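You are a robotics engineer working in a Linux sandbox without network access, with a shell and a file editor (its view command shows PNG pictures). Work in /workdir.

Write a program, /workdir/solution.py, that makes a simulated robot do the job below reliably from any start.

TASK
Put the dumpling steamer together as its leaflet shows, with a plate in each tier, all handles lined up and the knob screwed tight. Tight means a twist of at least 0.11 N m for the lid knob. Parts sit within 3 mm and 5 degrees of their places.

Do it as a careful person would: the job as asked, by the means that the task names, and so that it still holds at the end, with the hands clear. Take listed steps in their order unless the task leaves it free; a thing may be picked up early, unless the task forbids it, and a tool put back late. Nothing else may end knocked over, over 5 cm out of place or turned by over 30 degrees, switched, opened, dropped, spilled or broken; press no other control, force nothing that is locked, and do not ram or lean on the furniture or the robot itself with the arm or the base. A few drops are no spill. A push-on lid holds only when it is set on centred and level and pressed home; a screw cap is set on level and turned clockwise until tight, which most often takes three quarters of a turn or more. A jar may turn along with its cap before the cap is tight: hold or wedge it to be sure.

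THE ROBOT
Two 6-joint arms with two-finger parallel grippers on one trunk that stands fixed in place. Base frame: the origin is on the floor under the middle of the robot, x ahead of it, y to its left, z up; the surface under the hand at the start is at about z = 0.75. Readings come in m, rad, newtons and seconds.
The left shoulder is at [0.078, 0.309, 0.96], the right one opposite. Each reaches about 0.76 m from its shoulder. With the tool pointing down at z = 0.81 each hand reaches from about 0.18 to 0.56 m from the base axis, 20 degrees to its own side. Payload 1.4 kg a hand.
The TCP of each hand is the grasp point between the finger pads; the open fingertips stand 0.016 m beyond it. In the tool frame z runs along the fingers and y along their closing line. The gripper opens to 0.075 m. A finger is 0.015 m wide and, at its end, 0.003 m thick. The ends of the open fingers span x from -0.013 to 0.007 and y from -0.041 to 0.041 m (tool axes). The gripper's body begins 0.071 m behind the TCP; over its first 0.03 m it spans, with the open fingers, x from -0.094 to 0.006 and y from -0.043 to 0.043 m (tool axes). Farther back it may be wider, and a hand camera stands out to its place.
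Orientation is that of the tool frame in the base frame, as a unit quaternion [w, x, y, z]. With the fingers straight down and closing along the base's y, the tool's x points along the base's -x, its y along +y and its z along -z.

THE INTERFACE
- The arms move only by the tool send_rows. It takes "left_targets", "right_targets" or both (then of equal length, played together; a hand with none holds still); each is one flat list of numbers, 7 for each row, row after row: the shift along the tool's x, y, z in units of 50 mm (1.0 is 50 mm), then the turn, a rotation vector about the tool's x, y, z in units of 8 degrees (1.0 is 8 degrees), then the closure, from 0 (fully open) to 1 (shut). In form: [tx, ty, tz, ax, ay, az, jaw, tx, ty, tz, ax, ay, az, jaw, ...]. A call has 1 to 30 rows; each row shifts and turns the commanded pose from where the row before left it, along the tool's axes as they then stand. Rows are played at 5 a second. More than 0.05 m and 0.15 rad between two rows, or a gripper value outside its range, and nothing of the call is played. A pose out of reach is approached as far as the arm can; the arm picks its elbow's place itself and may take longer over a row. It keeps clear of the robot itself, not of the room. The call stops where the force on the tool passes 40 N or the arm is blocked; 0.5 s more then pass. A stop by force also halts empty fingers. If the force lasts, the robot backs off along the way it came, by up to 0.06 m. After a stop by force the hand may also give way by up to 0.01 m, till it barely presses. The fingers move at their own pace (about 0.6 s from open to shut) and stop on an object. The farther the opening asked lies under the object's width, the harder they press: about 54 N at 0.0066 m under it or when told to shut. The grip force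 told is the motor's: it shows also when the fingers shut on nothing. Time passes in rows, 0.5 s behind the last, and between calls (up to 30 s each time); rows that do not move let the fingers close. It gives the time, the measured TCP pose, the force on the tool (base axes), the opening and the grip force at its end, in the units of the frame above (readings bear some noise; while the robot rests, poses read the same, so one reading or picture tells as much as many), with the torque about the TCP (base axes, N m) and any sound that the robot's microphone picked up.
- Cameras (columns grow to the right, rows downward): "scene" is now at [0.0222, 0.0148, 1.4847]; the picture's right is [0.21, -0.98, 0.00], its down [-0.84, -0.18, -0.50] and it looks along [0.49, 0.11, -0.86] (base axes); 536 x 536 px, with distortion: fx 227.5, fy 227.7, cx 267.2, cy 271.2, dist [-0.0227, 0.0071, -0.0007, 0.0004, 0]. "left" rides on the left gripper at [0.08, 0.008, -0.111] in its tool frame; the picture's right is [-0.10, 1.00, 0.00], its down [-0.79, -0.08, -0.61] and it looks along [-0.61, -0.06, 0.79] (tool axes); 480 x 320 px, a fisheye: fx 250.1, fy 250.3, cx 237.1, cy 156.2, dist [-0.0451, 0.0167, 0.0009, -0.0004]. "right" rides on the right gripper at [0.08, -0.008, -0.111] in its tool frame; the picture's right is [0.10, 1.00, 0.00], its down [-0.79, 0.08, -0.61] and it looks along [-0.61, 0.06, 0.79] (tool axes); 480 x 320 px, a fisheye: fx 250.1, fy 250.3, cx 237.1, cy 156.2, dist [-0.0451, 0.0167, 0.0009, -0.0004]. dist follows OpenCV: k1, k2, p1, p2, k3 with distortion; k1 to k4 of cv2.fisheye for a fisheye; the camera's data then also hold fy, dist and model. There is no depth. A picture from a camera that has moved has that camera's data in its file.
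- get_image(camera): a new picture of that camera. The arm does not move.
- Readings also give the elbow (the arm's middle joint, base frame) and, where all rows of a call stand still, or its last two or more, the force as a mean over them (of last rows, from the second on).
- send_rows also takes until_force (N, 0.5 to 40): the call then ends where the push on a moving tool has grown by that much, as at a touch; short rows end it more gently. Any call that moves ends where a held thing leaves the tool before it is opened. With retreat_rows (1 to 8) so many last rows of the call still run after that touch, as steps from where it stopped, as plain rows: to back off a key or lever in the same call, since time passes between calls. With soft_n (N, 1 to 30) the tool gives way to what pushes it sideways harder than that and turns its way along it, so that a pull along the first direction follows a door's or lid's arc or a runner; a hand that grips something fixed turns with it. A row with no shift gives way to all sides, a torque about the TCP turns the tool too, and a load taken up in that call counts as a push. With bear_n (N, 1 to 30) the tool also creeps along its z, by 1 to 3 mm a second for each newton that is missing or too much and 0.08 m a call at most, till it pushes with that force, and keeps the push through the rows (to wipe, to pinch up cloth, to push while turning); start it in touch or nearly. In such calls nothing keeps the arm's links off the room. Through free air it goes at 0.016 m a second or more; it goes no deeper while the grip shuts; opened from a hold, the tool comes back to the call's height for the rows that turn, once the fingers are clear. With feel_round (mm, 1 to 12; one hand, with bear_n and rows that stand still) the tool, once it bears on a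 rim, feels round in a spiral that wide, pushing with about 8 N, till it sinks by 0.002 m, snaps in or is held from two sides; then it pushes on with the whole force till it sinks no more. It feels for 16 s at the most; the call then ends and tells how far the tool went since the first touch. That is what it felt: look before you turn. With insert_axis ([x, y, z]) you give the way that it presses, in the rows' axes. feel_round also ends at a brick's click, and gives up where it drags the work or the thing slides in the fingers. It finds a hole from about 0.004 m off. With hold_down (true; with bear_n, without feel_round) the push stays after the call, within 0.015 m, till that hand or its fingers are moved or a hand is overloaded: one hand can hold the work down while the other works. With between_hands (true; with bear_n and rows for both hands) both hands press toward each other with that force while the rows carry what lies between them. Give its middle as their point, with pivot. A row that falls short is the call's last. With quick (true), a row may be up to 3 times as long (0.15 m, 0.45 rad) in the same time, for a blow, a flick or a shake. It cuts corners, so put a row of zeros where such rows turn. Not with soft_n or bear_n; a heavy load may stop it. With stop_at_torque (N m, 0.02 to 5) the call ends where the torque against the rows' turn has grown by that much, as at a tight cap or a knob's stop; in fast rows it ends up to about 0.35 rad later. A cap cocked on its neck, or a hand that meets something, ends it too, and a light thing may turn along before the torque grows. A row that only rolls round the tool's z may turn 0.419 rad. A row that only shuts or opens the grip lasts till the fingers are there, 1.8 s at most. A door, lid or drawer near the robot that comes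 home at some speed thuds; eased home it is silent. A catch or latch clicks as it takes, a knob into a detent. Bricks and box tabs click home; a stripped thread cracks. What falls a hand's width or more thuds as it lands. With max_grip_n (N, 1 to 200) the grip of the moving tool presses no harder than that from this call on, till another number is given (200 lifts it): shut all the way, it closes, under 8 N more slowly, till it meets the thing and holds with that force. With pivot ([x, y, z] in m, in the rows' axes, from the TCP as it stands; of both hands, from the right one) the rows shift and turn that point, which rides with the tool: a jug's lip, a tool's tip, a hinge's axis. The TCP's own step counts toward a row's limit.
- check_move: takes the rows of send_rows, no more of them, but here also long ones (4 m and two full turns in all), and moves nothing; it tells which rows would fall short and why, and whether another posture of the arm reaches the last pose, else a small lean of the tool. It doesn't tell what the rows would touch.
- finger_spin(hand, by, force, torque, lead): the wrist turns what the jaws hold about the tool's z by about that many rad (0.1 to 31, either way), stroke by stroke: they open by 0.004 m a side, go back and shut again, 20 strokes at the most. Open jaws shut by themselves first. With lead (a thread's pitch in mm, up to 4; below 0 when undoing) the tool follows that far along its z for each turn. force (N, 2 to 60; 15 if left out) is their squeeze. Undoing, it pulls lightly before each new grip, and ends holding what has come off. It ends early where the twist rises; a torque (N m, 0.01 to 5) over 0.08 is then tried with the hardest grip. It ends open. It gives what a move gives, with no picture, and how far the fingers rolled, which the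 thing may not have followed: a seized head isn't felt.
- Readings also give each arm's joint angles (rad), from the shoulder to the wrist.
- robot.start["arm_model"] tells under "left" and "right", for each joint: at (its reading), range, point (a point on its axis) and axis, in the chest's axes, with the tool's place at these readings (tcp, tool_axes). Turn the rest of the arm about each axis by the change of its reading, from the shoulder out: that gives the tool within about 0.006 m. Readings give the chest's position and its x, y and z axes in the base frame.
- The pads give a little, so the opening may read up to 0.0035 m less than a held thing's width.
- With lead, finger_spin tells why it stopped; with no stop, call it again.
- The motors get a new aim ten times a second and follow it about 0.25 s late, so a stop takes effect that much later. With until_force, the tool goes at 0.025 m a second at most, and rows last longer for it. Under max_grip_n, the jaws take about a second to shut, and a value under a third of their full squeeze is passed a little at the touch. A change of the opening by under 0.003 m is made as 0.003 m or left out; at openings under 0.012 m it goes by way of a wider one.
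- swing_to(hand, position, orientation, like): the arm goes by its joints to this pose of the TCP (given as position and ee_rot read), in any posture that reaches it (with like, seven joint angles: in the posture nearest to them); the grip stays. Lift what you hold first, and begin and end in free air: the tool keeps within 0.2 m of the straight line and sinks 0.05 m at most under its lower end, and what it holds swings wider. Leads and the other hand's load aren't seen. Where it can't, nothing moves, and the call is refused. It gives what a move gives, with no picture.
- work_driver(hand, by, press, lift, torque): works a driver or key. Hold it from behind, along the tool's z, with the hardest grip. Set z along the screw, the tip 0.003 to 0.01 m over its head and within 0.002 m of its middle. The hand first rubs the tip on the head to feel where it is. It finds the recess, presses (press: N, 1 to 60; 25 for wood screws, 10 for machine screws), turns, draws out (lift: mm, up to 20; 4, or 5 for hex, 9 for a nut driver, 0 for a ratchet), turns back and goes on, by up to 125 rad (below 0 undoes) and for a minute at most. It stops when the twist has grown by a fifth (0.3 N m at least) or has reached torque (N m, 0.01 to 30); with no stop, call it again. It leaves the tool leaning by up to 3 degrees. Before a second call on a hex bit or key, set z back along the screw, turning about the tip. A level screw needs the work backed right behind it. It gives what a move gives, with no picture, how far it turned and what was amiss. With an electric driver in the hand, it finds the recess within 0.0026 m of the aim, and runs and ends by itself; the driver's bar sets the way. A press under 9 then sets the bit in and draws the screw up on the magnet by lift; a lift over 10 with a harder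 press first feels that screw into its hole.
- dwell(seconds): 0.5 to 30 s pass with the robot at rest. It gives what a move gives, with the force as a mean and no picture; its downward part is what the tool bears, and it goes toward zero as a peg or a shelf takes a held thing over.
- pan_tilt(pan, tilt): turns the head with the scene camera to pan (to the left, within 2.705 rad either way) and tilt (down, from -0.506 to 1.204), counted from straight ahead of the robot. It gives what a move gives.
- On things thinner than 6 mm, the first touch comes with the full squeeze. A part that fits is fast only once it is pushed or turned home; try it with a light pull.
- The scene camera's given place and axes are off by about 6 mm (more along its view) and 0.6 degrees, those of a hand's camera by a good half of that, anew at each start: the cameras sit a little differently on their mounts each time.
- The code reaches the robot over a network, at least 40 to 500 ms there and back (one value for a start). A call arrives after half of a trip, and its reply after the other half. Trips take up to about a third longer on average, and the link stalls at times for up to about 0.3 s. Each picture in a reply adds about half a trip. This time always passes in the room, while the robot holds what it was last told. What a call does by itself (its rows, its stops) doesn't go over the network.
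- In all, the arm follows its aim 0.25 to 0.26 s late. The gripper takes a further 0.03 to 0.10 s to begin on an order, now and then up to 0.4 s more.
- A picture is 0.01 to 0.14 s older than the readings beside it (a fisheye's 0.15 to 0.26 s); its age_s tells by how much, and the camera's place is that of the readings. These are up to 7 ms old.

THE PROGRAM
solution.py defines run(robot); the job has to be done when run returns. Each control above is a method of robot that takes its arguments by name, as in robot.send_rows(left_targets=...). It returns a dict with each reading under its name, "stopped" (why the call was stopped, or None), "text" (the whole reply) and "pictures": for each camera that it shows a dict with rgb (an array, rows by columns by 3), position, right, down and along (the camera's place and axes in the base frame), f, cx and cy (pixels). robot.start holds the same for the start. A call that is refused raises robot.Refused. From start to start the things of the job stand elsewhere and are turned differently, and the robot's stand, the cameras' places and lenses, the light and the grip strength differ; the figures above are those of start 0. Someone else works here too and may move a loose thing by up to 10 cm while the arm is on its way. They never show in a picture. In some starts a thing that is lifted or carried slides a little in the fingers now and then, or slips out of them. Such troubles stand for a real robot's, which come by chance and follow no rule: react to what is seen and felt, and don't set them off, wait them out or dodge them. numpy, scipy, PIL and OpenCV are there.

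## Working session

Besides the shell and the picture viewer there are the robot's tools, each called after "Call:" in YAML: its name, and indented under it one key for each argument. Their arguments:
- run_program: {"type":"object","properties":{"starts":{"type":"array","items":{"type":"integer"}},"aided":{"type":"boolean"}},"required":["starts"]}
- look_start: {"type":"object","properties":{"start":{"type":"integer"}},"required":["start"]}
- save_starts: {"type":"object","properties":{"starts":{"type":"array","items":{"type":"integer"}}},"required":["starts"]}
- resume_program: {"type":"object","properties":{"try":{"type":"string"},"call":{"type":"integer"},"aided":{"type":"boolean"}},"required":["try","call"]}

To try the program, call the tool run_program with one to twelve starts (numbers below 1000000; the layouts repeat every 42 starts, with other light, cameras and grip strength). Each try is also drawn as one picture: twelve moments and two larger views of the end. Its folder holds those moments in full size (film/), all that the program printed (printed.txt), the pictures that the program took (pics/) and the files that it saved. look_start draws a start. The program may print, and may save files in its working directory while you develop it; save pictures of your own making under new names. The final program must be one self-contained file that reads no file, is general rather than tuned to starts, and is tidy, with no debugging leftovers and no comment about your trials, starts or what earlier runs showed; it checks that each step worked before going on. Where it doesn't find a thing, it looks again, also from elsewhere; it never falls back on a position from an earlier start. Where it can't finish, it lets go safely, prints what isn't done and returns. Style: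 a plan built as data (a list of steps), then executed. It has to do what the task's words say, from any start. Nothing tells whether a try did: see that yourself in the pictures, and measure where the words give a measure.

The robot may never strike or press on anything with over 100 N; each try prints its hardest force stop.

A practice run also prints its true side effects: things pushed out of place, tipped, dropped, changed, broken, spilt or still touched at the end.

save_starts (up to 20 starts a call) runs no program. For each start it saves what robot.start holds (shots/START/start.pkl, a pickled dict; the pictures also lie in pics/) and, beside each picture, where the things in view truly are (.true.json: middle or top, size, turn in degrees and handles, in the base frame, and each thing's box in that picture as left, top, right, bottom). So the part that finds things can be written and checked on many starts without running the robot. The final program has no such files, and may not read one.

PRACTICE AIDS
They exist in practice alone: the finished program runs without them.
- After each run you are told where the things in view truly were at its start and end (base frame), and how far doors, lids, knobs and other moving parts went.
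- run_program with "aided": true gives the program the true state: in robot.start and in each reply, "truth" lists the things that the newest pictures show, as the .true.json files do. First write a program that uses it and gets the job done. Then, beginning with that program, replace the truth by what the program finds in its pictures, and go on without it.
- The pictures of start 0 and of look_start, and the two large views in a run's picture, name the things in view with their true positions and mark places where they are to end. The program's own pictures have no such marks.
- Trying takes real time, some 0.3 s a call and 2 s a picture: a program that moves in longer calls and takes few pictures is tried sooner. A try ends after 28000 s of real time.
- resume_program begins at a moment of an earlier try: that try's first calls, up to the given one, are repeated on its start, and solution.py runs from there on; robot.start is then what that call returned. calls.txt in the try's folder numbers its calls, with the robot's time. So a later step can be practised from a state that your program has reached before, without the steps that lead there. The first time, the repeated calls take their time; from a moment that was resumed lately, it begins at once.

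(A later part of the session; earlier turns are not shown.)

View /tmp/c.png

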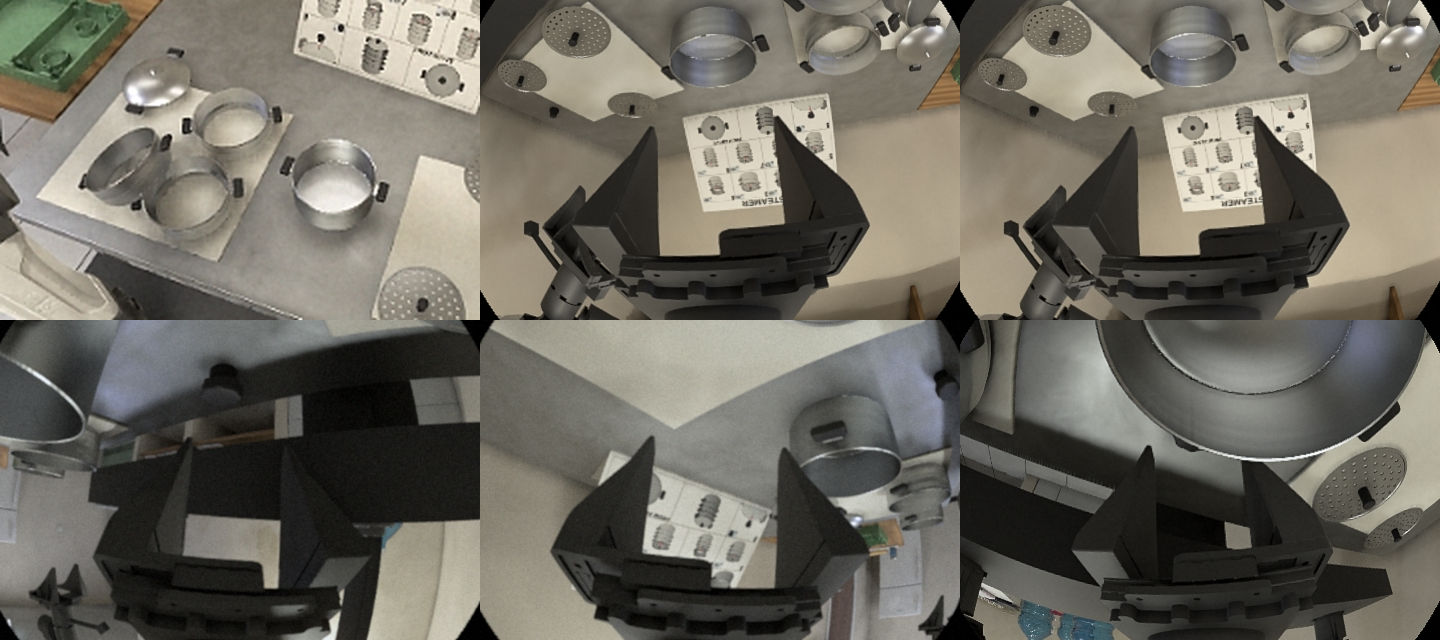

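```bash
cd /workdir; grep -v "bias \[\|    \[" runs/054_start146/trace.txt | cut -c1-170 | awk '$1>330' | head -60; sed -n 1,60p src/e_arm.py; cat src/c_vision.py | sed -n 1,333p; ls runs/054_start41/snap* runs/054_start160/snap* runs/054_start146/snap*
```

```text
 348.2 c83 right travel<park n3 to [ 243 -330  999] off [ 3.3  0.1 -1.3] 0.5 F [ 0.9  0.6 -0.7] Tz 0.07 
 355.0 c84 left travel<stand_by n3 to [244 144 822] off [ 3.3 -2.7 -3.5] 0.1 F [-0.2 -0.3  0.8] Tz 0.10 
 355.0 c85   pic32 POSES 73 15 1 20 38 29 35 36 5 1 -4 10 8 1 0 -2 17 13 10 16 -1 7 5 35 33 6 knob err [-9.8 -0.6  2.1] yaw 0.0 tilt 0.0/0
 355.0 c85 DONE knob within reach
 355.0 c85 STEP first tier on the pot
 364.1 c86 left travel<park n3 to [ 169  552 1020] off [-1.2  2.1 -0.3] 0.4 F [-0.9 -2.7 -1.4] Tz 0.07 
 364.1 c87 SURVEY stack 1 pot err [-2.4  0.9  0.0] yaw 0.0 tilt 0.0/0
 364.1 c87 PLAN tier left final True cost 0.2 from [260.0 345.0 755.0] to [452.0  95.0 810.0] tilt 16 yaw 99 -> -118
 366.9 c88 left jaws 22 -> 21.8 0.2
 369.6 c89 left travel<pick n1 to [334 345 858] off [ 2.1  1.4 -0.3] 0.4 F [-2.1  0.8 -0.1] Tz -0.02 
 369.6 c90   pic34 look<pick<fetch q 0.68 (211+17) moved 6.8 3.7 tier err [-4.2  4.8 -3.5] yaw -1.9 tilt 0.2/0 [0.8s]
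 372.1 c91 left reach<pick n1 to [329 344 827] off [-3.0 -0.9 -1.1] 0.4 F [-0.1  0.1  0.9] Tz 0.04 
 373.1 c92 left reach<pick n1 to [331 346 828] off [0.6 0.8 0.6] 0.2 F [-1.4 -0.1 -0.6] Tz 0.03 
 373.1 c93   pic35 look<pick<fetch q 0.70 (213+24) moved 1.4 0.5 tier err [-4.3  4.9 -3.5] yaw -1.4 tilt 0.2/0 [0.3s]
 376.1 c94 left pick<fetch n2 to [330 348 803] off [-1.0 -1.1  0.4] 0.3 F [-0.2 -0.8  1.1] Tz -0.01 
 376.1 c95   pic36 look<pick<fetch q 0.67 (198+28) moved 0.5 0.2 tier err [-4.3  4.9 -3.6] yaw -1.6 tilt 0.3/0 [0.3s]
 377.7 c96 left jaws 0 -> 2.8 59.3
 379.3 c97 left pick<fetch n1 to [333 349 839] off [2.3 0.7 1.1] 0.5 F [ 0.5  0.3 -1.8] Tz 0.00 
 379.3 c98   pic37 find_load<view<pick q 0.70 (188+28) moved 1.4 1.0 tier [0.0s]
 379.3 c98     in hand [ 7.6 70.5 47.8] z [-15.0  -0.5 -55.3] w 2.8
 379.3 c98 TROUBLE the left hand has no free way travel<fit_in<add
 381.4 c99 left put_away<recover n1 to [333 350 869] off [ 0.6  0.8 -0.2] 0.1 F [-0.2 -1.2 -2.3] Tz 0.01 
 385.9 c100 left travel<set_down n3 to [319 123 832] off [-3.2 -0.3 -0.4] 0.4 F [-1.2  0.0 -1.1] Tz 0.04 
 385.9 c101   pic38 find_load<view<set_down q 0.72 (188+28) moved 0.1 0.1 tier [0.0s]
 385.9 c101     in hand [ 7.7 70.5 47.7] z [-15.1  -0.6 -55.3] w 2.8
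 387.5 c102 left reach<set_down n1 to [322 124 818] off [-0.3  0.1 -0.6] 0.1 F [-4.8  2.4  0.7] Tz 0.05 
 389.3 c103 left set_down<put_away n1 to [323 123 808] off [ 0.8 -0.4 -0.5] 0.2 F [ 0.2 -1.7 -0.5] Tz 0.01 
 390.6 c104 left set_down<put_away n1 to [323 124 805] off [ 1.0 -0.1 -0.4] 0.1 F [-0.7 -0.5  0.5] Tz 0.01 
 391.8 c105 left set_down<put_away n1 to [323 123 803] off [ 0.7 -0.3  0.5] 0.1 F [-1.1 -0.2  0.3] Tz 0.05 
 393.2 c106 left set_down<put_away n1 to [323 123 802] off [ 1.1 -0.5  2.4] 0.2 F [-0.5  0.3  2.3] Tz 0.01 
 394.4 c107 left set_down<put_away n1 to [324 123 801] off [ 2.1 -0.4  4.7] 0.3 F [ 0.1 -0.4  4.1] Tz 0.00 
 395.7 c108 left set_down<put_away n1 to [325 123 800] off [ 2.6 -0.4  6.6] 0.4 F [-0.4  0.2  5.6] Tz 0.03 
 396.9 c109 left set_down<put_away n1 to [324 124 802] off [2.3 0.2 3.2] 0.5 F [-0.7 -1.6 -0.1] Tz 0.08 
 398.0 c110 left jaws 22 -> 21.8 0.1
 400.1 c111 left release<set_down n2 to [318 120 840] off [-1.5 -0.5 -2.1] 0.4 F [ 0.6  0.5 -1.3] Tz -0.05 
 403.9 c112 left travel<park n1 to [ 168  549 1018] off [-1.8 -0.7 -1.9] 0.5 F [-0.7 -2.3 -1.3] Tz 0.03 
 403.9 c113 SURVEY stack 1 pot err [-2.4  0.9  0.0] yaw 0.0 tilt 0.0/0
 403.9 c113 PLAN tier left final True cost 0.2 from [513.0 316.0 753.0] to [452.0  95.0 810.0] tilt 11 yaw -2 -> -108
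 406.0 c114 left jaws 22 -> 21.8 0.1
 409.7 c115 left travel<pick n1 to [505 242 853] off [ 1.0 -3.0 -3.7] 0.3 F [-3.4  1.3 -0.4] Tz 0.07 
 409.7 c116   pic40 look<pick<fetch q 0.69 (222+18) moved 10.4 3.3 tier err [ 1.1  5.4 -3.6] yaw -1.4 tilt 5.7/6 [0.8s]
 412.2 c117 left reach<pick n1 to [507 243 829] off [1.0 0.6 3.0] 0.3 F [-5.7  1.0  0.1] Tz 0.03 
 412.2 c118   pic41 look<pick<fetch q 0.67 (214+20) moved 0.8 0.3 tier err [ 1.1  5.3 -3.7] yaw -1.2 tilt 5.6/6 [0.3s]
 413.8 c119 left reach<pick n1 to [503 244 824] off [-3.2  1.4 -2.5] 0.6 F [-2.3  0.6  0.5] Tz -0.02 
 414.8 c120 left reach<pick n1 to [507 243 826] off [ 2.2 -0.2  1.5] 0.3 F [-3.8  0.1 -1.6] Tz 0.05 
 417.4 c121 left pick<fetch n2 to [507 243 801] off [-1.2  0.1  0.7] 0.1 F [-0.8  0.2  1.7] Tz 0.02 
 417.4 c122   pic42 look<pick<fetch q 0.63 (199+20) moved 0.5 0.1 tier err [ 1.0  5.3 -3.7] yaw -1.2 tilt 5.5/6 [0.3s]
 418.9 c123 left jaws 0 -> 2.8 59.1
 420.6 c124 left pick<fetch n1 to [505 242 831] off [-1.7 -0.5 -4.2] 0.6 F [ 0.4 -0.5 -2.2] Tz -0.04 
 420.6 c125   pic43 find_load<view<pick q 0.66 (192+24) moved 0.8 0.5 tier [0.0s]
 420.6 c125     in hand [ 7.9 70.5 47.7] z [-14.5  -0.6 -55.4] w 2.8
 426.2 c126 left travel<fit_in n3 to [383 123 902] off [-4.1  1.9 -1.3] 1.4 F [ 2.0 -0.1 -1.1] Tz 0.04 TRUE tier-pot [ -2.0  14.0 109.0] yaw 2 tilt 4 EST [ -1.5   1.3 109
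 426.2 c127   pic44 find_load<view<look q 0.73 (192+24) moved 0.3 0.1 tier [0.0s]
 426.2 c127     in hand [ 8.1 70.3 47.6] z [-14.5  -0.4 -55.4] w 2.8
 426.2 c127   pic44 look<fit_in<add q 0.73 (106+17) moved 14.0 2.2 pot err [-2.4  0.9  0.0] yaw 0.0 tilt 0.0/0 [0.2s]
 428.1 c128 left reach<fit_in n1 to [388 120 875] off [ 0.6 -0.5 -1.0] 0.2 F [-2.5  2.3 -1.4] Tz -0.01 TRUE tier-pot [ 3.0 -1.0 83.0] yaw 0 tilt 6 EST [ 3.3 -1.5 83.7] ya
 428.1 c129   pic45 find_load<view<look q 0.76 (192+24) moved 0.0 0.1 tier [0.0s]
 428.1 c129     in hand [ 8.1 70.3 47.6] z [-14.5  -0.4 -55.4] w 2.8
 428.1 c129   pic45 look<fit_in<add q 0.72 (98+4) moved 1.0 0.2 pot err [-2.4  0.9  0.0] yaw 0.0 tilt 0.0/0 [0.1s]
 430.4 c130 left fit_in<add n1 to [388 122 863] off [1.0 1.4 0.3] 0.4 F [ 0.9  0.7 -0.8] Tz 0.02 TRUE tier-pot [ 3.0  0.0 72.0] yaw 0 tilt 6 EST [ 3.7  0.3 72.5] yaw -0.1


# ---------------------------------------------------------------- reach and room of an arm

SIGN = {'left': 1, 'right': -1}
JOINT_LOW = np.array([-2.58, -1.535, .035, -1.535, .035, -2.059])
JOINT_HIGH = np.array([3.02, 2.059, 3.054, 1.535, 3.106, 2.059])
STIFFNESS = np.array([80, 80, 80, 40, 10, 10])    # N m for each rad that a joint stays behind its order
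SHOULDER = np.array([.06, .3, .96])
UPPER_ARM, FOREARM, CRANK = .264, np.hypot(.245, .06), np.arctan2(.06, .245)
ARM_RADIUS = .045
DOWN = np.diag([-1., 1., -1.])
TRUNK = np.array([.165, .44, .865])    # the arms keep out of what lies behind, within and below this corner


class Room:
    """What limits the arms sideways: a wall on the table's right, and low things beyond its left edge."""
    wall = -.44    # until it is measured
    table_width, beyond_height = 1.2, .08

    @classmethod
    def distance(cls, points):
        y, z = points[..., 1] - cls.wall, points[..., 2] - TABLE
        return np.minimum(y, np.maximum(cls.table_width - y, z - cls.beyond_height))


def tool(p, yaw, tilt):
    """A tool frame whose fingers point down, leaning by `tilt` toward the heading `yaw`, and close level."""
    return frame(p, rot(UP * yaw) @ rot([0, -tilt, 0]) @ DOWN)


def joints(side, T):
    """The six joint angles for tool frames; out of reach, the elbow's angle falls below its range."""
    sign, R = SIGN[side], T[..., :3, :3]
    wrist = T[..., :3, 3] + R @ WRIST - SHOULDER * [1, sign, 1]
    swing = np.arctan2(wrist[..., 1], wrist[..., 0])
    out = np.stack([np.cos(swing), np.sin(swing), 0 * swing], -1)
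    axes = np.stack([out, np.cross(UP, out), 0 * out + UP], -2) @ R @ DOWN
    pitch = np.arctan2(axes[..., 0, 2], axes[..., 2, 2])
    ahead = np.hypot(wrist[..., 0], wrist[..., 1]) - .02 + .074 * np.sin(pitch)
    above = wrist[..., 2] + .074 * np.cos(pitch)
    stretch = (ahead ** 2 + above ** 2 - UPPER_ARM ** 2 - FOREARM ** 2) / (2 * UPPER_ARM * FOREARM)
    bend = np.arccos(np.clip(stretch, -1, 1))
    shoulder = np.arctan2(ahead, above) - np.arctan2(FOREARM * np.sin(bend), UPPER_ARM + FOREARM * np.cos(bend))
    elbow = bend + CRANK + 2 * np.minimum(1 - stretch, 0)
    return np.stack([-sign * swing, shoulder, elbow, pitch - shoulder - elbow + np.pi,
                     np.pi / 2 - sign * np.arcsin(np.clip(axes[..., 1, 2], -1, 1)),
                     sign * np.arctan2(axes[..., 1, 0], axes[..., 1, 1])], -1)


def tool_at(side, q):
    """The tool frame for six joint angles."""
    sign = SIGN[side]
    T = level(SHOULDER * [1, sign, 1], -sign * q[0])
    for offset, turn in (((.02, 0, 0), (0, q[1], 0)), (UP * UPPER_ARM, (0, q[2] - CRANK, 0)),
                         (UP * FOREARM, (0, q[3] + CRANK - np.pi, 0)), (UP * -.074, (sign * (q[4] - np.pi / 2), 0, 0))):
        T = T @ frame(offset, rot(turn))
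    return T @ frame(R=rot(UP * sign * q[5]) @ DOWN) @ frame(-WRIST)




# ---------------------------------------------------------------- pictures

class View:
    """One picture and its camera; T is the camera's frame and is corrected by fitting."""

    def __init__(self, picture):
        u, _, v = np.linalg.svd(np.array([picture[k] for k in ('right', 'down', 'along')], float).T)
        self.T = frame(picture['position'], u @ v)
        self.f = np.array([picture['f'], picture['fy']])
        self.c = np.array([picture['cx'], picture['cy']])
        self.k = picture['dist']
        self.fisheye = picture['model'] == 'fisheye'
        self.rgb = picture['rgb']
        self.grey = cv2.GaussianBlur(self.rgb.astype(np.float32).mean(2), (0, 0), .6)
        self.bright = cv2.GaussianBlur(self.grey, (0, 0), 2) + .25 * np.median(self.grey)
        self.slope = np.dstack([cv2.Scharr(self.grey, -1, 1, 0), cv2.Scharr(self.grey, -1, 0, 1)]) / 32
        self.noise = np.percentile(np.abs(self.slope), 40) * 1.6
        self.open = np.zeros(self.grey.shape, np.uint8)
        self.open[3:-3, 3:-3] = 1
        if self.fisheye:
            rows, columns = np.indices(self.grey.shape)
            self.open[np.hypot(columns - self.c[0], rows - self.c[1]) > 252] = 0
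        self.pivot = np.zeros(3)
        self.sigma = np.array([6 * MM] * 3 + [.6 * DEG] * 3)

    def lens(self, X):
        """Pixels of points given in the camera's frame."""
        k = self.k
        if self.fisheye:
            r = np.hypot(X[..., 0], X[..., 1]) + 1e-12
            t = np.arctan2(r, X[..., 2])
            t2 = t * t
            return X[..., :2] * (t * (1 + t2 * (k[0] + t2 * (k[1] + t2 * (k[2] + t2 * k[3])))) / r)[..., None] * self.f + self.c
        depth = np.maximum(X[..., 2], .01)
        x, y = X[..., 0] / depth, X[..., 1] / depth
        r2 = x * x + y * y
        g = 1 + r2 * (k[0] + r2 * (k[1] + r2 * k[4]))
        return np.stack([x * g + 2 * k[2] * x * y + k[3] * (r2 + 2 * x * x),
                         y * g + k[2] * (r2 + 2 * y * y) + 2 * k[3] * x * y], -1) * self.f + self.c

    def project(self, points):
        return self.lens((points - self.T[:3, 3]) @ self.T[:3, :3])

    def shows(self, pixels):
        return sample(self.open, pixels, cv2.INTER_NEAREST) > 0

    def blank(self, points, margin):
        """Leaves out the part of the picture that a convex body covers."""
        border = Outline(points, self.T[:3, 3])
        pixels = self.project(np.vstack([border.loop, border.samples(60)[0]]))
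        hull = cv2.convexHull(np.clip(pixels, -2000, 2000).round().astype(np.int32))
        cv2.fillConvexPoly(self.open, hull, 0)
        cv2.polylines(self.open, [hull], True, 0, 2 * margin)

    def blank_all(self, T, bodies, margin):
        for points in bodies:
            self.blank(apply(T, points), margin)
        self.__dict__.pop('edge_maps', None)

    @cached_property
    def edge_maps(self):
        """Softened edge strength for 16 directions of the normal; first of steel edges, then of black ones."""
        maps = []
        for black in (False, True):
            for k in range(16 if black else 8):
                c, s, _ = heading(k * np.pi / 8)
                across = self.slope @ np.float32([c, s])
                edge = self.strength(across if black else np.abs(across), self.slope @ np.float32([-s, c]), self.bright, black)
                edge = cv2.dilate(np.float32(edge * self.open), np.ones((3, 3)))
                maps.append((cv2.GaussianBlur(edge, (0, 0), 1.5) - .7 * cv2.blur(edge, (25, 25))) * self.open)
        return np.array(maps[:8] + maps)

    def strength(self, across, along, bright, black):
        contrast = (across - .7 * np.abs(along) - self.noise) / (bright + 1)
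        return np.clip(np.where(black, (contrast - .02) / .07, contrast / .03), 0, 1)


def sample(image, pixels, how=cv2.INTER_LINEAR):
    """The image's values at pixels of any array shape."""
    flat = np.asarray(pixels, np.float32).reshape(-1, 2)
    n = len(flat)
    grid = np.zeros((n // 1024 + 1, 1024, 2), np.float32)
    grid.reshape(-1, 2)[:n] = flat
    values = cv2.remap(image, grid, None, how).reshape(-1, *image.shape[2:])[:n]
    return values.reshape(pixels.shape[:-1] + image.shape[2:])


class Outline:
    """The silhouette of a convex body, seen from a point."""

    def __init__(self, points, eye):
        self.eye, self.middle = eye, points.mean(0)
        w = unit(self.middle - eye)
        u = unit(np.cross(w, [.6, .64, .48]))
        self.axes = np.array([u, np.cross(w, u), w])
        flat = self.flatten(points)
        order = cv2.convexHull((flat * 1e3).astype(np.float32), returnPoints=False)[:, 0]
        self.loop, self.flat = points[np.r_[order, order[0]]], flat[np.r_[order, order[0]]]

    def flatten(self, points):
        X = (points - self.eye) @ self.axes.T
        return X[:, :2] / np.maximum(X[:, 2:], 1e-3)

    def covers(self, points, margin):
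        sides = unit(np.diff(self.flat, axis=0))
        normals = np.stack([sides[:, 1], -sides[:, 0]], -1)
        return (self.flatten(points) @ normals.T - (self.flat[:-1] * normals).sum(1)).max(1) < margin

    def hides(self, points, margin):
        return self.covers(points, margin) & ((points - self.middle) @ self.axes[2] > 0)

    def samples(self, n):
        """Evenly spaced points and the steps between them, such that the outside lies on the left."""
        way = np.r_[0, np.cumsum(np.linalg.norm(np.diff(self.flat, axis=0), axis=1))]
        at = (np.arange(n)[:, None] + [0, -.2, .2]) % n * way[-1] / n
        X = np.stack([np.interp(at, way, self.loop[:, i]) for i in range(3)], -1)
        return X[:, 0], (X[:, 2] - X[:, 1]) * 2.5


class Sight:
    """One part as seen from one point, in the part's own frame."""

    def __init__(self, part, eye):
        self.part, self.into = part, inverse(part.T)
        self.eye = apply(self.into, eye)
        self.blacks = [Outline(b, self.eye) for b in part.shape.blacks]
        self.steels = [Outline(b, self.eye) for b in part.shape.steels]

    def hides(self, points, margin, but=None):
        eye, rays = self.eye, points - self.eye
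        end = 1 - 3 * MM / np.linalg.norm(rays, axis=1)
        hidden = np.zeros(len(points), bool)
        a, b = (rays[:, :2] ** 2).sum(1) + 1e-12, rays[:, :2] @ eye[:2]
        for r, low, high in np.array(self.part.shape.walls) * MM:
            square = b * b - a * (eye[:2] @ eye[:2] - r * r)
            for sign in (-1, 1):
                t = (sign * np.sqrt(np.abs(square)) - b) / a
                z = eye[2] + t * rays[:, 2]
                hidden |= (square > 0) & (t > 0) & (t < end) & (z > low) & (z < high)
        for inner, outer, z in np.array(self.part.shape.discs) * MM:
            t = (z - eye[2]) / (rays[:, 2] + 1e-12)
            r = np.linalg.norm(eye[:2] + t[:, None] * rays[:, :2], axis=1)
            hidden |= (t > 0) & (t < end) & (r > inner) & (r < outer)
        for body in self.blacks:
            if body is not but:
                hidden |= body.hides(points, margin) if but is None else body.covers(points, margin)
        for body in self.steels:
            hidden |= body.hides(points, 0) if but is None else body.covers(points, margin)
        return hidden

    def edges(self, margin):
        """Rows of point (3), step to the next point (3), weight, black or not and group; in the room's frame."""
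        shape, out = self.part.shape, []

        def add(points, steps, weight, body=None):
            rows = np.c_[points, steps, np.tile([weight, body is not None, len(out)], (len(points), 1))]
            out.append(rows[~self.hides(points, margin, body)])

        for r, z, bead, weight in shape.rings:
            points = ring(r, z) * MM
            steps, rays = np.cross(UP, points) * 2 * np.pi / len(points), points - self.eye
            aside = unit(np.cross(steps, rays)) * np.maximum(bead * MM, .6 * margin * np.linalg.norm(rays, axis=1))[:, None]
            for side in ((1, -1) if bead else (0,)):
                add(points + side * aside, steps, weight)
        for body in self.blacks:
            add(*body.samples(32), 1.5, body)
        for chain in shape.lines:
            for start, step in zip(chain, np.diff(chain, axis=0)):
                n = int(np.linalg.norm(step) / (3 * MM)) + 1
                add(start + (np.arange(n)[:, None] + .5) * step / n, np.tile(step / n, (n, 1)), 1.5, chain)
        for r, low, high in np.array(shape.walls[:1]) * MM:
            away = np.linalg.norm(self.eye[:2])
            if away > 1.1 * r and high - low > 20 * MM:
                heights = np.arange(low + 3 * MM, high - 2 * MM, 5 * MM)
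                for sign in (-1, 1):
                    side = heading(np.arctan2(self.eye[1], self.eye[0]) + sign * np.arccos(shape.radius / away))
                    add(side * shape.radius + heights[:, None] * UP, np.tile(UP * 5 * MM, (len(heights), 1)), .7)
        rows = np.vstack(out)
        rows[:, :3], rows[:, 3:6] = apply(self.part.T, rows[:, :3]), rows[:, 3:6] @ self.part.T[:3, :3].T
        return rows


class Edges:
    """The edges of one part that a view should show."""

    def __init__(self, view, sight, others, masked=True):
        margin = 1.5 / view.f[0]
        rows = sight.edges(margin)
        for other in others:
            if other is not sight and len(rows):
                rows = rows[~other.hides(apply(other.into, rows[:, :3]), margin)]
        pixels = view.project(rows[:, :3])
        if masked:
            keep = view.shows(pixels)
            rows, pixels = rows[keep], pixels[keep]
        steps = (view.project(rows[:, :3] + rows[:, 3:6] * .1) - pixels) * 10
        self.view, self.points, self.pixels, self.along = view, rows[:, :3], pixels, unit(steps)
        self.normal = np.stack([self.along[:, 1], -self.along[:, 0]], -1)
        self.length = np.linalg.norm(steps, axis=1)
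        self.weight = rows[:, 6] * np.minimum(self.length / 4, 1)
        self.black, self.group = rows[:, 7] > 0, rows[:, 8]

    def match(self, spread):
        """For each point: how far the picture's edge lies along its normal, and how sure that is (0 to 1)."""
        view = self.view
        offsets = np.arange(-2.5 * spread - .5, 2.5 * spread + .6, .5)
        line = self.pixels[:, None] + self.normal[:, None] * offsets[:, None]
        reach = self.along[:, None] * np.minimum(self.length * .35, 2.5)[:, None, None]
        slope = sum(sample(view.slope, line + s * reach) for s in (-1, 0, 1)) / 3
        across = (slope * self.normal[:, None]).sum(-1)
        across = np.where(self.black[:, None], across, np.abs(across))
        strength = view.strength(across, (slope * self.along[:, None]).sum(-1), sample(view.bright, line), self.black[:, None])
        before, here, after = across[:, :-2], across[:, 1:-1], across[:, 2:]
        peak = (here > before) & (here >= after) & view.shows(line[:, 1:-1])
        where = offsets[1:-1] + peak * .25 * (before - after) / np.minimum(before - 2 * here + after, -1e-6)
        belief = peak * strength[:, 1:-1] * np.exp(-.5 * (where / spread) ** 2)
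        pull = belief ** 2
        return (pull * where).sum(1) / (pull.sum(1) + 1e-9), belief.max(1, initial=0)

    def sensitivity(self):
        """Pixels along the normal for each metre that a point moves."""
        moved = self.view.project(self.points[:, None] + np.eye(3) * 1e-5)
        return ((moved - self.pixels[:, None]) * self.normal[:, None]).sum(-1) * 1e5


def hidden(points, eye, parts):
    """Which points these parts hide from an eye."""
    sights = [Sight(part, eye) for part in parts]
    return np.any([sight.hides(apply(sight.into, points), 0) for sight in sights] + [np.zeros(len(points))], 0)


def edges_of(view, parts, around=(), masked=True):
    sights = [Sight(part, view.T[:3, 3]) for part in [*parts, *around]]
    return [Edges(view, sight, sights, masked) for sight in sights[:len(parts)]]


def refine(views, groups, spreads, around=(), priors=None):
    """Corrects cameras and parts together, so that the models' edges meet those in the pictures.

    groups: (parts, sigma) for each set of parts that moves as one; sigma tells how far it may lie from
    where it is believed: three shifts and three turns in the room's axes. priors: the believed frames,
    if they are not the present ones. Returns the covariance of all corrections."""
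    parts = [part for members, _ in groups for part in members]
    owner = [len(views) + g for g, (members, _) in enumerate(groups) for _ in members]
    bodies = [[view] for view in views] + [members for members, _ in groups]
    pivots = [view.pivot for view in views] + [np.zeros(3)] * len(groups)
    priors = priors or [members[0].T for members in bodies]
    firmness = 1 / np.concatenate([view.sigma for view in views] + [sigma for _, sigma in groups]) ** 2
    for spread in spreads:
        centres = [apply(members[0].T, pivot) for members, pivot in zip(bodies, pivots)]
        strayed = np.concatenate([np.r_[centre - apply(prior, pivot), rotvec(members[0].T[:3, :3] @ prior[:3, :3].T)]
                                  for members, centre, prior, pivot in zip(bodies, centres, priors, pivots)])
        H, g = np.diag(firmness), -firmness * strayed
        for v, view in enumerate(views):
            for edges, b in zip(edges_of(view, parts, around), owner):
                offset, belief = edges.match(spread)
                G = edges.sensitivity()
                J = np.zeros((len(G), len(g)))
                for body, sign in ((v, -1), (b, 1)):
                    J[:, 6 * body:6 * body + 6] = sign * np.c_[G, np.cross(edges.points - centres[body], G)]
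                weight = edges.weight * belief / (spread * spread + 1)
                H += J.T @ (J * weight[:, None])
                g += J.T @ (offset * weight)
        for members, centre, step in zip(bodies, centres, np.linalg.solve(H, g).reshape(-1, 6)):
            for member in members:
                member.T = shifted(turned(member.T, step[3:], centre), step[:3])
    return np.linalg.inv(H)


def support(view, parts, around=(), spread=.8):
    """For each part: the weight of its edges that the picture confirms and that it should show; steel, black."""
    out = []
    for edges in edges_of(view, parts, around):
        found = edges.match(spread)[1] * edges.weight
        out.append([[found[which].sum(), edges.weight[which].sum()] for which in (~edges.black, edges.black)])
    return np.array(out)


def search(view, parts, around, reach, count):
    """The best few frames of the camera for these parts, among all that are turned by up to `reach`."""
    found = edges_of(view, parts, around, masked=False)
    points, normal, black, weight = (np.concatenate([getattr(e, name) for e in found])
                                     for name in ('points', 'normal', 'black', 'weight'))
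    layer = np.round(np.arctan2(normal[:, 1], normal[:, 0]) * 8 / np.pi).astype(int) % 16 + 16 * black
    eye, gaze = view.T[:3, 3], unit(points.mean(0) - view.T[:3, 3])
    side = unit(np.cross(gaze, view.T[:3, 1]))
    steps = np.arange(-reach, reach + 1e-9, 3 / view.f[0])
    turns = rot((steps[:, None, None] * side + steps[:, None] * np.cross(gaze, side)).reshape(-1, 3)) @ view.T[:3, :3]
    nearer = np.array([-8, 0, 8]) * MM
    scores = []
    for shift in nearer:
        pixels = view.lens((points - eye - gaze * shift) @ turns).round().astype(int)
        columns, rows = np.clip(pixels, 0, np.array(view.grey.shape[::-1]) - 1).transpose(2, 0, 1)
        scores.append(view.edge_maps[layer, rows, columns] @ weight)
    best, depth = np.max(scores, 0), np.argmax(scores, 0)
    grid = np.float32(best.reshape(len(steps), -1))
    peaks = np.flatnonzero(grid >= cv2.dilate(grid, np.ones((3, 3))))
    return [frame(eye + gaze * nearer[depth[i]], turns[i]) for i in peaks[np.argsort(-best[peaks])][:count]]


def quality(found):
    """From the sums of `support`: the share of a part's edges that were seen; black edges must not be missing."""
    (steel, steel_due), (black, black_due) = found
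    return (steel + black - .5 * (black_due - black)) / (steel_due + black_due + 8)


def is_seen(found):
    """From one part's `support`: whether it is there at all. Its circles alone could be those of a part that it lies in."""
    black, black_due = found[1]
    return quality(found) > .2 and black > .3 * black_due


def locate(view, parts, sigma, around=(), reach=9 * DEG, leans=()):
    """Finds parts that stand as one in a view and corrects them and the camera. Returns the fit's quality.

    It starts from what is believed, from the best turns of the camera within reach, and from these leans of the parts."""
    bodies = [view, *parts]
    before = [body.T for body in bodies]

    def fit(frames, spreads=(4, 3, 2, 1.5, 1.2, 1)):
        for body, T in zip(bodies, frames):
            body.T = T
        refine([view], [(parts, sigma)], spreads, around, before[:2])
        return quality(support(view, parts, around).sum(0)), [body.T for body in bodies]

    starts = [view.T] + (search(view, parts, around, reach, 4) if reach else [])
    fits = sorted((fit([start] + before[1:]) for start in starts), key=lambda found: -found[0])
    for (_, (camera, *frames)), lean in itertools.product(fits[:2], leans):
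        middle = Part(parts[0].kind, frames[0]).middle
        fits.append(fit([camera] + [turned(T, lean, middle) for T in frames]))
    return fit(max(fits, key=lambda found: found[0])[1], (1.5, 1, 1))[0]
runs/054_start146/snap140.pkl
runs/054_start146/snap15.pkl
runs/054_start146/snap85.pkl
runs/054_start160/snap15.pkl
runs/054_start160/snap19.pkl
runs/054_start160/snap47.pkl
runs/054_start41/snap15.pkl
runs/054_start41/snap23.pkl
runs/054_start41/snap52.pkl
```

```bash
cd /workdir; cat src/b_shapes.py; cat /tmp/lib.py | head -40; grep -n "^def " src/a_geo.py
```

```text
# ---------------------------------------------------------------- the parts

@dataclass
class Shape:
    """A part about the middle of its underside: z is its axis, x runs through its handles."""
    radius: float
    height: float
    solid: list                                  # rings that it fills: inner and outer radius, from, to
    rings: list = field(default_factory=list)    # visible circles: radius, height, half thickness, weight
    walls: list = field(default_factory=list)    # tubes: radius, from, to
    discs: list = field(default_factory=list)    # flat rings: inner radius, outer radius, height
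    blacks: list = field(default_factory=list)   # convex black bodies, as points
    steels: list = field(default_factory=list)   # convex bright bodies that only hide others
    lines: list = field(default_factory=list)    # borders of black faces, as chains of points
    handle_z: float = 0.

    @cached_property
    def surface(self):
        points = [lathe([(outer, low), (outer, high)], 24 if outer > 20 else 8) for _, outer, low, high in self.solid]
        if self.handle_z:
            points += [rounded_box((side * 86, 0, self.handle_z / MM), (8, 18, 5), 0)[::26] for side in (1, -1)]
        return np.vstack(points)

    @cached_property
    def pieces(self):
        """Convex bodies that together cover the part."""
        bodies = self.blacks + self.steels
        for inner, outer, low, high in self.solid:
            corners = lathe(itertools.product((inner, outer), (low, high)), 24).reshape(4, 24, 3)
            bodies += [corners[:, [k - 1, k]].reshape(-1, 3) for k in range(24)] if inner else [corners[2:].reshape(-1, 3)]
        return bodies

    def distance(self, points):
        """How far points in the part's frame lie outside it; below zero they lie within."""
        x, y, z = np.moveaxis(points / MM, -1, 0)
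        r = np.hypot(x, y)
        boxes = [(np.maximum(inner - r, r - outer) if inner else r - outer, np.maximum(low - z, z - high))
                 for inner, outer, low, high in self.solid]
        if self.handle_z:
            boxes.append((np.abs(np.abs(x) - 83) - 11, np.abs(y) - 18, np.abs(z - self.handle_z / MM) - 5))
        return np.min([np.linalg.norm(np.maximum(box, 0), axis=0) + np.minimum(np.max(box, 0), 0) for box in boxes], 0) * MM


def handles(z):
    return dict(handle_z=z * MM,
                blacks=[rounded_box((side * 85.9, 0, z), (8.1, 17.7, 5), 3.4) for side in (1, -1)],
                steels=[rounded_box((side * 75.5, 0, z), (4.5, 12, 2.5), .3) for side in (1, -1)])


SHAPES = {
    'pot': Shape(72 * MM, 70 * MM, [(69, 72, 0, 70), (0, 72, 0, 3)],
                 rings=[(71, 69.6, .85, 1), (72, 1.8, 0, .4)],
                 walls=[(71, 0, 67)], discs=[(0, 70, 2)], **handles(55.1)),
    'tier': Shape(72 * MM, 52 * MM, [(69, 72, 10, 52), (61, 68, 0, 13)],
                  rings=[(71, 51.7, .85, 1), (61.8, 12.9, 0, .6), (69.2, 13.8, 0, .4), (71.8, 9.4, 0, .4), (61.8, 0, 0, .5)],
                  walls=[(71, 11, 49), (65, 1, 11)], discs=[(63, 71, 12)], **handles(39.4)),
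    'lid': Shape(72 * MM, 44 * MM, [(0, 72, 10, 17), (0, 68, 0, 10), (0, 62, 0, 23), (0, 48, 0, 28), (0, 30, 0, 32), (0, 3, 0, 44)],
                 rings=[(72, 11.9, 0, 1)],
                 walls=[(66.5, 1, 10)], discs=[(0, 71, 11), (0, 60, 18), (0, 45, 24), (0, 25, 29)], **handles(15.1)),
    'plate': Shape(67 * MM, 25 * MM, [(0, 67, 0, 3), (0, 8, 0, 25)],
                   rings=[(67, 2.6, 0, 1), (62.2, 2, 0, .5)], discs=[(0, 66, 1)],
                   blacks=[lathe([(8.1, 20.6), (8.1, 25.1)]), lathe([(6.8, 4), (6.8, 20.6)])]),
    'knob': Shape(16 * MM, 24 * MM, [(0, 16, 15, 24), (0, 11, 0, 15)],
                  blacks=[lathe([(15.4, 14.7), (15.4, 22.15), (14.2, 23.75)]), lathe([(10.75, .25), (10.75, 14.7)])]),
}

# The border of an open finger as its hand's camera sees it, in the tool's frame.
FINGER_BORDER = np.array([(-41, 38.2, -31), (-29.8, 38.3, -13.3), (-15.6, 37.3, 1.9), (-3.6, 37.4, 15.6),
                          (4.9, 37.9, 16.7), (6, 40.2, 16.9), (5.9, 45.2, -9.8), (6.2, 50, -22.8), (5.6, 60.9, -47)]) * MM
SHAPES['fingers'] = Shape(0, 0, [], lines=[FINGER_BORDER, FINGER_BORDER[::-1] * [1, -1, 1]])

# Sections of a finger from its tip back: z, x from, x to, thickness (mm).
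FINGER = [(16.5, -4, 6, 3), (2, -16, 6, 5.5), (-10, -27, 6, 8), (-23, -36, 6, 12.5), (-47, -52, 6, 24), (-71, -62, 6, 26)]
BODY = rounded_box((-44, 0, -86), (50, 45, 15), 0)
RACK = rounded_box((0, 0, -70), (6, 45, 10), 0)
WRIST = np.array([-44, 0, -166]) * MM
OPEN = 75 * MM


def finger_pieces(opening):
    for side in (1, -1):
        for piece in (FINGER[:3], FINGER[2:5], FINGER[4:]):
            yield np.array([(x, side * (opening / 2 / MM + y), z)
                            for z, x0, x1, thick in piece for x in (x0, x1) for y in (0, thick)]) * MM


@dataclass(eq=False)
class Part:
    kind: str
    T: np.ndarray
    faint: bool = False    # only the head has seen it, and not clearly

    @property
    def shape(self):
        return SHAPES[self.kind]

    @property
    def p(self):
        return self.T[:3, 3]

    @property
    def middle(self):
        return apply(self.T, UP * .75 * self.shape.height)

    @property
    def bottom(self):
        return apply(self.T, self.shape.surface)[:, 2].min()

    def if_at(self, T, planner, *arguments):
        """What a planner would find for this part if it lay at T."""
        before, self.T = self.T, T
        found = planner(self, *arguments)
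        self.T = before
        return found


ON_SIDE, ON_RIM, ON_HEAD = 71 * DEG, 97 * DEG, np.pi    # how far the knob's axis leans when it does not stand upright


def resting(kind, p, yaw, turn):
    """The frame of a part that is tipped by `turn`, then swung by `yaw`, and rests at p."""
    part = Part(kind, level(p, yaw) @ frame(R=rot(turn)))
    return shifted(part.T, p - np.array([*part.middle[:2], part.bottom]))
import itertools
from collections import Counter
from dataclasses import dataclass, field
from functools import cached_property, lru_cache

import cv2
import numpy as np
from scipy.spatial.transform import Rotation

MM = 1e-3
DEG = np.pi / 180
UP = np.array([0., 0., 1.])


# ---------------------------------------------------------------- geometry

def rot(vector):
    return Rotation.from_rotvec(vector).as_matrix()


def rotvec(R):
    return Rotation.from_matrix(R).as_rotvec()


def frame(p=(0, 0, 0), R=np.eye(3)):
    T = np.eye(4)
    T[:3, :3], T[:3, 3] = R, p
    return T


def level(p, yaw=0.):
    return frame(p, rot(UP * yaw))


def inverse(T):
    return frame(-T[:3, :3].T @ T[:3, 3], T[:3, :3].T)


def apply(T, points):
    """Points carried by a frame, or by each of several frames."""
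17:def rot(vector):
21:def rotvec(R):
25:def frame(p=(0, 0, 0), R=np.eye(3)):
31:def level(p, yaw=0.):
35:def inverse(T):
39:def apply(T, points):
44:def shifted(T, step):
50:def turned(T, vector, centre):
55:def between(A, B, shares):
63:def gap(A, B):
68:def miss(A, B):
73:def span(A, B):
78:def unit(v):
82:def heading(angle):
86:def yaw_of(T):
90:def tilt_of(T):
94:def wrap(angle, period=2 * np.pi):
98:def apart(A, B):
103:def ring(r, z, n=72):
108:def lathe(profile, n=32):
113:def rounded_box(centre, half, radius):
```

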